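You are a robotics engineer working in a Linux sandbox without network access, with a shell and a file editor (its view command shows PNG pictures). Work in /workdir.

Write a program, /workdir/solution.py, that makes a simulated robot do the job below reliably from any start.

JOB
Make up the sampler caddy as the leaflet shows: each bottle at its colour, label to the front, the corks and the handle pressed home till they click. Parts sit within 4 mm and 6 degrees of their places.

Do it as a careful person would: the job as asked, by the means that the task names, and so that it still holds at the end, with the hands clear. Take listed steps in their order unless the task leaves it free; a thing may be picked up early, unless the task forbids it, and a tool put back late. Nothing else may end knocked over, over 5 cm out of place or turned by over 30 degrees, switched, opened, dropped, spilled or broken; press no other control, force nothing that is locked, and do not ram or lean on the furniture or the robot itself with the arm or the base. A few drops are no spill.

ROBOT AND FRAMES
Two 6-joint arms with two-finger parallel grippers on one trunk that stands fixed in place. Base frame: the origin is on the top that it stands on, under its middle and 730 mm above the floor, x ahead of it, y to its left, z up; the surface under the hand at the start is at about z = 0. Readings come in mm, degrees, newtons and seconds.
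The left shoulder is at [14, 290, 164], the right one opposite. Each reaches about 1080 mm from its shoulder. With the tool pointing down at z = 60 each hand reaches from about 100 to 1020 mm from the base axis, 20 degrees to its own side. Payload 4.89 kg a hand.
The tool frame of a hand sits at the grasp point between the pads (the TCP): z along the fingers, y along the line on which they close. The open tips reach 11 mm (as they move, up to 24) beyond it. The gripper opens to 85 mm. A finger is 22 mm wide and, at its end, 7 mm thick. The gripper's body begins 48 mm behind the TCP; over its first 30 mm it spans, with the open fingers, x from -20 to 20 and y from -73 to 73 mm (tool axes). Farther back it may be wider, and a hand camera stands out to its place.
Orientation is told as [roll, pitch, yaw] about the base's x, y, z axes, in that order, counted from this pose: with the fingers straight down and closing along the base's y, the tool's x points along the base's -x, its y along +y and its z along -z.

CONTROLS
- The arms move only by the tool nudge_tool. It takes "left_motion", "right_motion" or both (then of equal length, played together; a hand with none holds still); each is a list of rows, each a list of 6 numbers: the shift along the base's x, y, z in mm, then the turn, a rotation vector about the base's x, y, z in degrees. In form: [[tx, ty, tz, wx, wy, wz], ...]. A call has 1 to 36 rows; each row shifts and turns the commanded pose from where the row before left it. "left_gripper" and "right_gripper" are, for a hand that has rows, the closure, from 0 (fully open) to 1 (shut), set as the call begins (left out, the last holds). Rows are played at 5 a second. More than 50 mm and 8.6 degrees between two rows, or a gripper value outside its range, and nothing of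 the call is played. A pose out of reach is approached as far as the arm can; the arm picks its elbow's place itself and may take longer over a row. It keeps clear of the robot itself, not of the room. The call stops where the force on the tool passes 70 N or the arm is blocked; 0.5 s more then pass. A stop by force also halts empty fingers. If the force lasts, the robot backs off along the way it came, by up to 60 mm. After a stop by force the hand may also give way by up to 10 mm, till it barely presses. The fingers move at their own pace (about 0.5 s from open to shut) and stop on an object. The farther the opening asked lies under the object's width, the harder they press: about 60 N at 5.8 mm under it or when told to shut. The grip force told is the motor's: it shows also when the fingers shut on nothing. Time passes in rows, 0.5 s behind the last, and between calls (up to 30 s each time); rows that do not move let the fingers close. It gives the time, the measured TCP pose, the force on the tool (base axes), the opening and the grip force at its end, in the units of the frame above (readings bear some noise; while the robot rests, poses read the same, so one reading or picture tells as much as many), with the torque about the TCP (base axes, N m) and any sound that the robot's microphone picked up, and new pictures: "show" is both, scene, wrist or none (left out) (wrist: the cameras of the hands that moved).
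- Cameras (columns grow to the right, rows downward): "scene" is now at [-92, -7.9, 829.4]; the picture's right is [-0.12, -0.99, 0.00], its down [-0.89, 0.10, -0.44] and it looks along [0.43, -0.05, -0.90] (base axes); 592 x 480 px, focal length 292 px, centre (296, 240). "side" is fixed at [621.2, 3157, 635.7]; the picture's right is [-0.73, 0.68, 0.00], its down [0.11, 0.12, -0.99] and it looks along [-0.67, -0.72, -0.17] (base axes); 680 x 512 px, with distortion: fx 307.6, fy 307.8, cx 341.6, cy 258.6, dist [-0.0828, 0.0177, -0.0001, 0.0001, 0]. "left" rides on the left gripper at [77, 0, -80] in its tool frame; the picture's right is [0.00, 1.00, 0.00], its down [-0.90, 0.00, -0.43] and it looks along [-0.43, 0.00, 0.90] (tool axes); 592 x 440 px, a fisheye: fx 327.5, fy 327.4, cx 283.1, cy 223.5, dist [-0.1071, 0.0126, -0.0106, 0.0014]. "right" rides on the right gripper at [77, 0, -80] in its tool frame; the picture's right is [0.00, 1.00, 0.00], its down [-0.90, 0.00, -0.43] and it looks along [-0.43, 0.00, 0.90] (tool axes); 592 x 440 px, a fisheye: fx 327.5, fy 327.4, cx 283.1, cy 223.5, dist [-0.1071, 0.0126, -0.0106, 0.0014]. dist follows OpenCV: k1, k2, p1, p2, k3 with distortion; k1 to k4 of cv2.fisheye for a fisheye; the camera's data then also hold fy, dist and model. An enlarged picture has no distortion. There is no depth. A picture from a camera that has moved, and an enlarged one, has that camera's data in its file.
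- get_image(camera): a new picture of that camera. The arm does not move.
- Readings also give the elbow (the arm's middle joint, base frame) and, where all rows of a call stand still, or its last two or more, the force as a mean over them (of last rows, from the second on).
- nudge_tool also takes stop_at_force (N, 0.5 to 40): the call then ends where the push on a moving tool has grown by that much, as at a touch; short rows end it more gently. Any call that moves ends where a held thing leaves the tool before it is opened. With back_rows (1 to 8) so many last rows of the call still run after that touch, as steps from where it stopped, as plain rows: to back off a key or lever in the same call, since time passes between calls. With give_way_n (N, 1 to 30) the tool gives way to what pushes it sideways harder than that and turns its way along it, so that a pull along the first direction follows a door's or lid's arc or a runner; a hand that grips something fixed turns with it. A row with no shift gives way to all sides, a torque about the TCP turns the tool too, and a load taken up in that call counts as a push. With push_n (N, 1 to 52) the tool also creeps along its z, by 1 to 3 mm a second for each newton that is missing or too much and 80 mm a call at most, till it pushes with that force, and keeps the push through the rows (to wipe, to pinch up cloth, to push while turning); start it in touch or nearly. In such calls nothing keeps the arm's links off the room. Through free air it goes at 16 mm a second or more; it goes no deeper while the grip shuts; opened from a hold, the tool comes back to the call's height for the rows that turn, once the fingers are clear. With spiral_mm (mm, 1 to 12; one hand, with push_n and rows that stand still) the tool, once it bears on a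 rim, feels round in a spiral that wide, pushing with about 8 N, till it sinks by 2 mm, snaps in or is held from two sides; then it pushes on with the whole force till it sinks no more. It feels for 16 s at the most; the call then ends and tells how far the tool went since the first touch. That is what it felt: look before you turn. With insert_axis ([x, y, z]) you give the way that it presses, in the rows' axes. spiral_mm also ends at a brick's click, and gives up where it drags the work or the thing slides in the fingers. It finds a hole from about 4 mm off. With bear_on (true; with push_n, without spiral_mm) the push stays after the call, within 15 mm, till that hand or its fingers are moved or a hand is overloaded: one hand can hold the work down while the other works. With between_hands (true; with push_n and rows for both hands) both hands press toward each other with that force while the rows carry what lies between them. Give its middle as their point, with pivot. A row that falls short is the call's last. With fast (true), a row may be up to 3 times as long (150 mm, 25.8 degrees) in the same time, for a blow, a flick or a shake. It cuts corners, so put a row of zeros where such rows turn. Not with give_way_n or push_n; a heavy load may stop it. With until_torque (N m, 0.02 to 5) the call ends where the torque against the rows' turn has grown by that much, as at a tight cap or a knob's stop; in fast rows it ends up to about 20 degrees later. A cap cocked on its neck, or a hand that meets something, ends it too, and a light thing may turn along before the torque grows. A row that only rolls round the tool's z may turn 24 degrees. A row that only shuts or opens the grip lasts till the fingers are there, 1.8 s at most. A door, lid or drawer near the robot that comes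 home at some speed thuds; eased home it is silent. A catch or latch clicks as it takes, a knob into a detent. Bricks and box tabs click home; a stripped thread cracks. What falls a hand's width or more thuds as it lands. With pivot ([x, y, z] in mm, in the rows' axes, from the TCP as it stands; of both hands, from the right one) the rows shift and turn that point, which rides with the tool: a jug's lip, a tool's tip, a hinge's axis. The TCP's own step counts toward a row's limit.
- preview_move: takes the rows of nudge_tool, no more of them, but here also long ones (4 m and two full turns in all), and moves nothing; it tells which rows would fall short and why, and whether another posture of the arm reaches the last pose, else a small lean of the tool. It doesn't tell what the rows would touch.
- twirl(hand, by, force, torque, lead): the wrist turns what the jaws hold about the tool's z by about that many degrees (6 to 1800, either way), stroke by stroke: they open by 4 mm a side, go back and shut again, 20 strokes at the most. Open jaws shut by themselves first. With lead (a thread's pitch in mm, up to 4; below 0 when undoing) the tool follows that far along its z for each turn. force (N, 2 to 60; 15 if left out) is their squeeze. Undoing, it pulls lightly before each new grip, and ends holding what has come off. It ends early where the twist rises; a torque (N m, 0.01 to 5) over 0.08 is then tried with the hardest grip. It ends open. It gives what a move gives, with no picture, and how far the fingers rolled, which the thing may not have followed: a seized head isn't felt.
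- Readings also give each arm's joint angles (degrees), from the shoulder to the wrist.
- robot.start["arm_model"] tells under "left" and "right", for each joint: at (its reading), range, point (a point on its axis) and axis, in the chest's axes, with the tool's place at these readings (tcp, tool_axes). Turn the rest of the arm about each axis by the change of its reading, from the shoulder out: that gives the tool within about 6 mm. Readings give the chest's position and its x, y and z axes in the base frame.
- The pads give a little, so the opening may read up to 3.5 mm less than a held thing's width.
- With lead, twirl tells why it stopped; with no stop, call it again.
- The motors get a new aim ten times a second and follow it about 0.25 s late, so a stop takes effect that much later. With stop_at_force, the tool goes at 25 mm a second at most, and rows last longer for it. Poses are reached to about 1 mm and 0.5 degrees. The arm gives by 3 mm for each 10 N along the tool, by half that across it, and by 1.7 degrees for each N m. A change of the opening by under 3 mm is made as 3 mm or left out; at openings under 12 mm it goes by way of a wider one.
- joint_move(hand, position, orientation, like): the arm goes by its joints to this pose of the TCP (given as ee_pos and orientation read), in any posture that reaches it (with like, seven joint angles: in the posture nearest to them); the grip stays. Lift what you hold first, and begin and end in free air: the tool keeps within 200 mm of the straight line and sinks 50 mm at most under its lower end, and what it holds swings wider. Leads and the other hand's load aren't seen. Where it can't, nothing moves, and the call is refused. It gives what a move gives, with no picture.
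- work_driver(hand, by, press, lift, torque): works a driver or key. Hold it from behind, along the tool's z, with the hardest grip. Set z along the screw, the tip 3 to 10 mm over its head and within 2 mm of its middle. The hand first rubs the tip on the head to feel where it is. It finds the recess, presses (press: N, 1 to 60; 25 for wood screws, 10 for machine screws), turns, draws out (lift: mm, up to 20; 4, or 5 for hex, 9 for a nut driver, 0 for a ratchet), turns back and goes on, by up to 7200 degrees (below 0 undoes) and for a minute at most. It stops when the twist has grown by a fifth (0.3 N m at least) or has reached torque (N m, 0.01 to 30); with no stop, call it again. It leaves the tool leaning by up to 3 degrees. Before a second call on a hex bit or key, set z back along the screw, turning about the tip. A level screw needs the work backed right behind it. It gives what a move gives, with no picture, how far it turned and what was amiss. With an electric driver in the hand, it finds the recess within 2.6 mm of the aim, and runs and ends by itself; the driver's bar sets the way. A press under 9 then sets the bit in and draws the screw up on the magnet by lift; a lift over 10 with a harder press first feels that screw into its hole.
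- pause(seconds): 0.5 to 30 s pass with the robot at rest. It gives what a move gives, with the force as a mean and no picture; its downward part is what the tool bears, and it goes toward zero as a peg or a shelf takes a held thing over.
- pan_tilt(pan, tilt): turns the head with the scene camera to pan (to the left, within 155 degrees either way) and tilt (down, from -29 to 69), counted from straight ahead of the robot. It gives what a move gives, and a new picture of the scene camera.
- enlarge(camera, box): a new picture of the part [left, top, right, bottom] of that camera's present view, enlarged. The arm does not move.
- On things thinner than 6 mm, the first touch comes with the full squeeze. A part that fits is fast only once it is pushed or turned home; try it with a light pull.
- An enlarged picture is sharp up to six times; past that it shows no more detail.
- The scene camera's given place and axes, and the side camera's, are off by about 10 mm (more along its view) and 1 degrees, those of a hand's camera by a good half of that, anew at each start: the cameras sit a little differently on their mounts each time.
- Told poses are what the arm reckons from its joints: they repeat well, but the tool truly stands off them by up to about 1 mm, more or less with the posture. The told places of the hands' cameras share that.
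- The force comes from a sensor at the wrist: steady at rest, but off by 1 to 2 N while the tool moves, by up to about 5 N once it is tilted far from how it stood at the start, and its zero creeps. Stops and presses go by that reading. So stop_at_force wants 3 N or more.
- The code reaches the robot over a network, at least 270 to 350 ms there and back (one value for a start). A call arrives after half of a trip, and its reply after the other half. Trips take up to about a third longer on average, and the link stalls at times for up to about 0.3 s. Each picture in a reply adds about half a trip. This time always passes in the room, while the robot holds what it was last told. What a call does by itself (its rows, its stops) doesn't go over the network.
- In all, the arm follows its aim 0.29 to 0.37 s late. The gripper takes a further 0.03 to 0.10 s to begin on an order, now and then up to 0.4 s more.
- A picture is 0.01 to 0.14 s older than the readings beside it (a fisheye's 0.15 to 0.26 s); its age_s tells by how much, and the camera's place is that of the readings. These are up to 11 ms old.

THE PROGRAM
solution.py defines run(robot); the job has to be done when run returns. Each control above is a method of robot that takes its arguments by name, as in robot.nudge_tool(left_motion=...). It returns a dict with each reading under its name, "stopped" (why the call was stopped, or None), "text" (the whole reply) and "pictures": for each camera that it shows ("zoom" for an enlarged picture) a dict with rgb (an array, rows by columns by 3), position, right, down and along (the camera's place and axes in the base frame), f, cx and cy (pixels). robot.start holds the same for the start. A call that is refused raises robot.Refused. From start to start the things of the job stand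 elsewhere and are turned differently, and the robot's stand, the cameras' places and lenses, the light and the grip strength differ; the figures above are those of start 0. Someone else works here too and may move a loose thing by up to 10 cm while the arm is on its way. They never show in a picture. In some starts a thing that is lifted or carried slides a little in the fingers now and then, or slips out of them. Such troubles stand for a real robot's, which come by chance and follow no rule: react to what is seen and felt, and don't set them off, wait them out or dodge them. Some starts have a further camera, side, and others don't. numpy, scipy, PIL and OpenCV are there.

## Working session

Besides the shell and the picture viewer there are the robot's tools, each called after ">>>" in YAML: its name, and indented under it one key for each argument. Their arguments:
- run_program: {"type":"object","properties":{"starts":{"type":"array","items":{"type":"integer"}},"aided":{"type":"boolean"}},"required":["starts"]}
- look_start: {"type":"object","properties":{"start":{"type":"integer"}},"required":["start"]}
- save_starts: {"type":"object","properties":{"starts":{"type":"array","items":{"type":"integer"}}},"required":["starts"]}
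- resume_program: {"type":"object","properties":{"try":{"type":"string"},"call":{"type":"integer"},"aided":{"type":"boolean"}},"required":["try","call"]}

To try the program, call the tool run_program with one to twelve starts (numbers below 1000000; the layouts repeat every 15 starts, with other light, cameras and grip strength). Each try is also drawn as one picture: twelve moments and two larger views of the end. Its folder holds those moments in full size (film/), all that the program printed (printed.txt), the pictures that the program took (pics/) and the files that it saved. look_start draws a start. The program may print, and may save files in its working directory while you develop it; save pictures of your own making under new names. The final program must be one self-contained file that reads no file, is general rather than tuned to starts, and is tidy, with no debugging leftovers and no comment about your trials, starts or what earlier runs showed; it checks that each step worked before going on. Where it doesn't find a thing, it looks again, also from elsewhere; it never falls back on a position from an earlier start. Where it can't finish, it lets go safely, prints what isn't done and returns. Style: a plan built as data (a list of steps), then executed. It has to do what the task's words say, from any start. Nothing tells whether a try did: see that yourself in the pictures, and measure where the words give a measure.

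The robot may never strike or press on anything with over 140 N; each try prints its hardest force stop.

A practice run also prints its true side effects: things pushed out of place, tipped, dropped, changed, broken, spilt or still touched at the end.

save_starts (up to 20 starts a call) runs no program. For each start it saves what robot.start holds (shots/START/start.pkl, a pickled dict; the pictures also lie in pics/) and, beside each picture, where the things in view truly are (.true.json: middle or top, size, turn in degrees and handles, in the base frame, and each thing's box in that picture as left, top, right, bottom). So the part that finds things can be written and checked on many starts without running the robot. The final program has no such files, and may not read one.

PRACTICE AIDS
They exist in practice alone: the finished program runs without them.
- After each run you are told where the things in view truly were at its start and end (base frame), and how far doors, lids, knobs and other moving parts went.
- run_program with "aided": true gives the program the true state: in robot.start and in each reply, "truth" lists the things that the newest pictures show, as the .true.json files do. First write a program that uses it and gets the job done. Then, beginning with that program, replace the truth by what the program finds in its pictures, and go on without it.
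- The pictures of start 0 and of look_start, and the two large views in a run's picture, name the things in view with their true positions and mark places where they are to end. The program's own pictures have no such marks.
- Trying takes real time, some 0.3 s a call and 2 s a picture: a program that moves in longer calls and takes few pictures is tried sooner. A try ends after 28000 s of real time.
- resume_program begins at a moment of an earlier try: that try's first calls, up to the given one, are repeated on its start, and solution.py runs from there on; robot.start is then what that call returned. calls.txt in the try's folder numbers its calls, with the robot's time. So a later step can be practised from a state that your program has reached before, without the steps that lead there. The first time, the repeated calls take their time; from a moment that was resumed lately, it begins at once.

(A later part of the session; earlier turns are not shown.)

View /tmp/C.png

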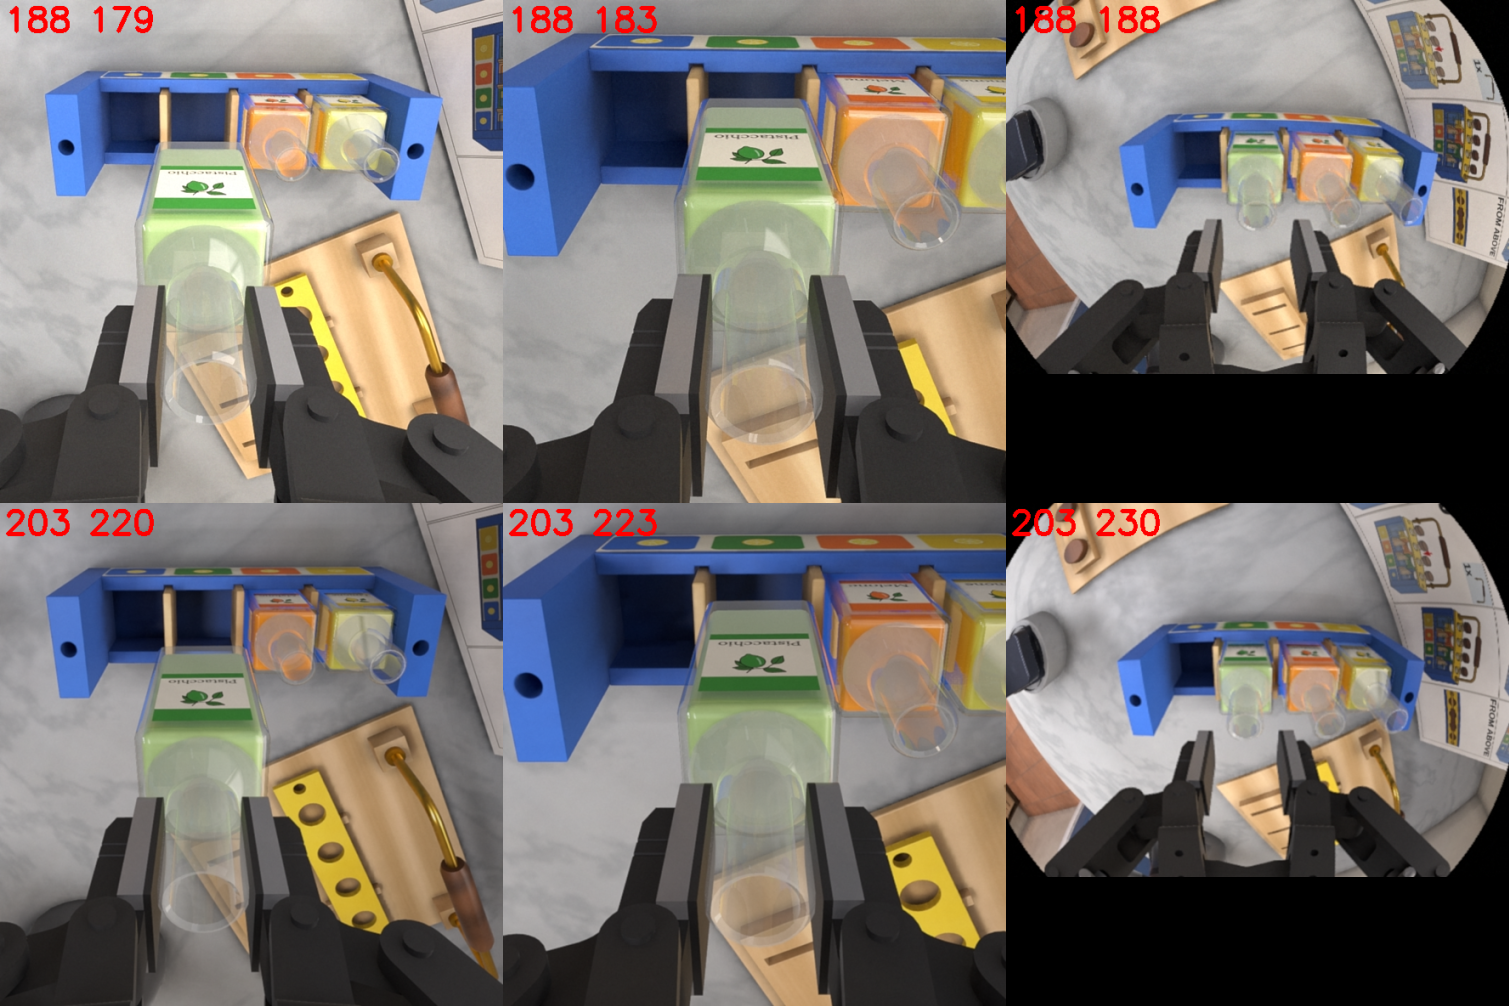

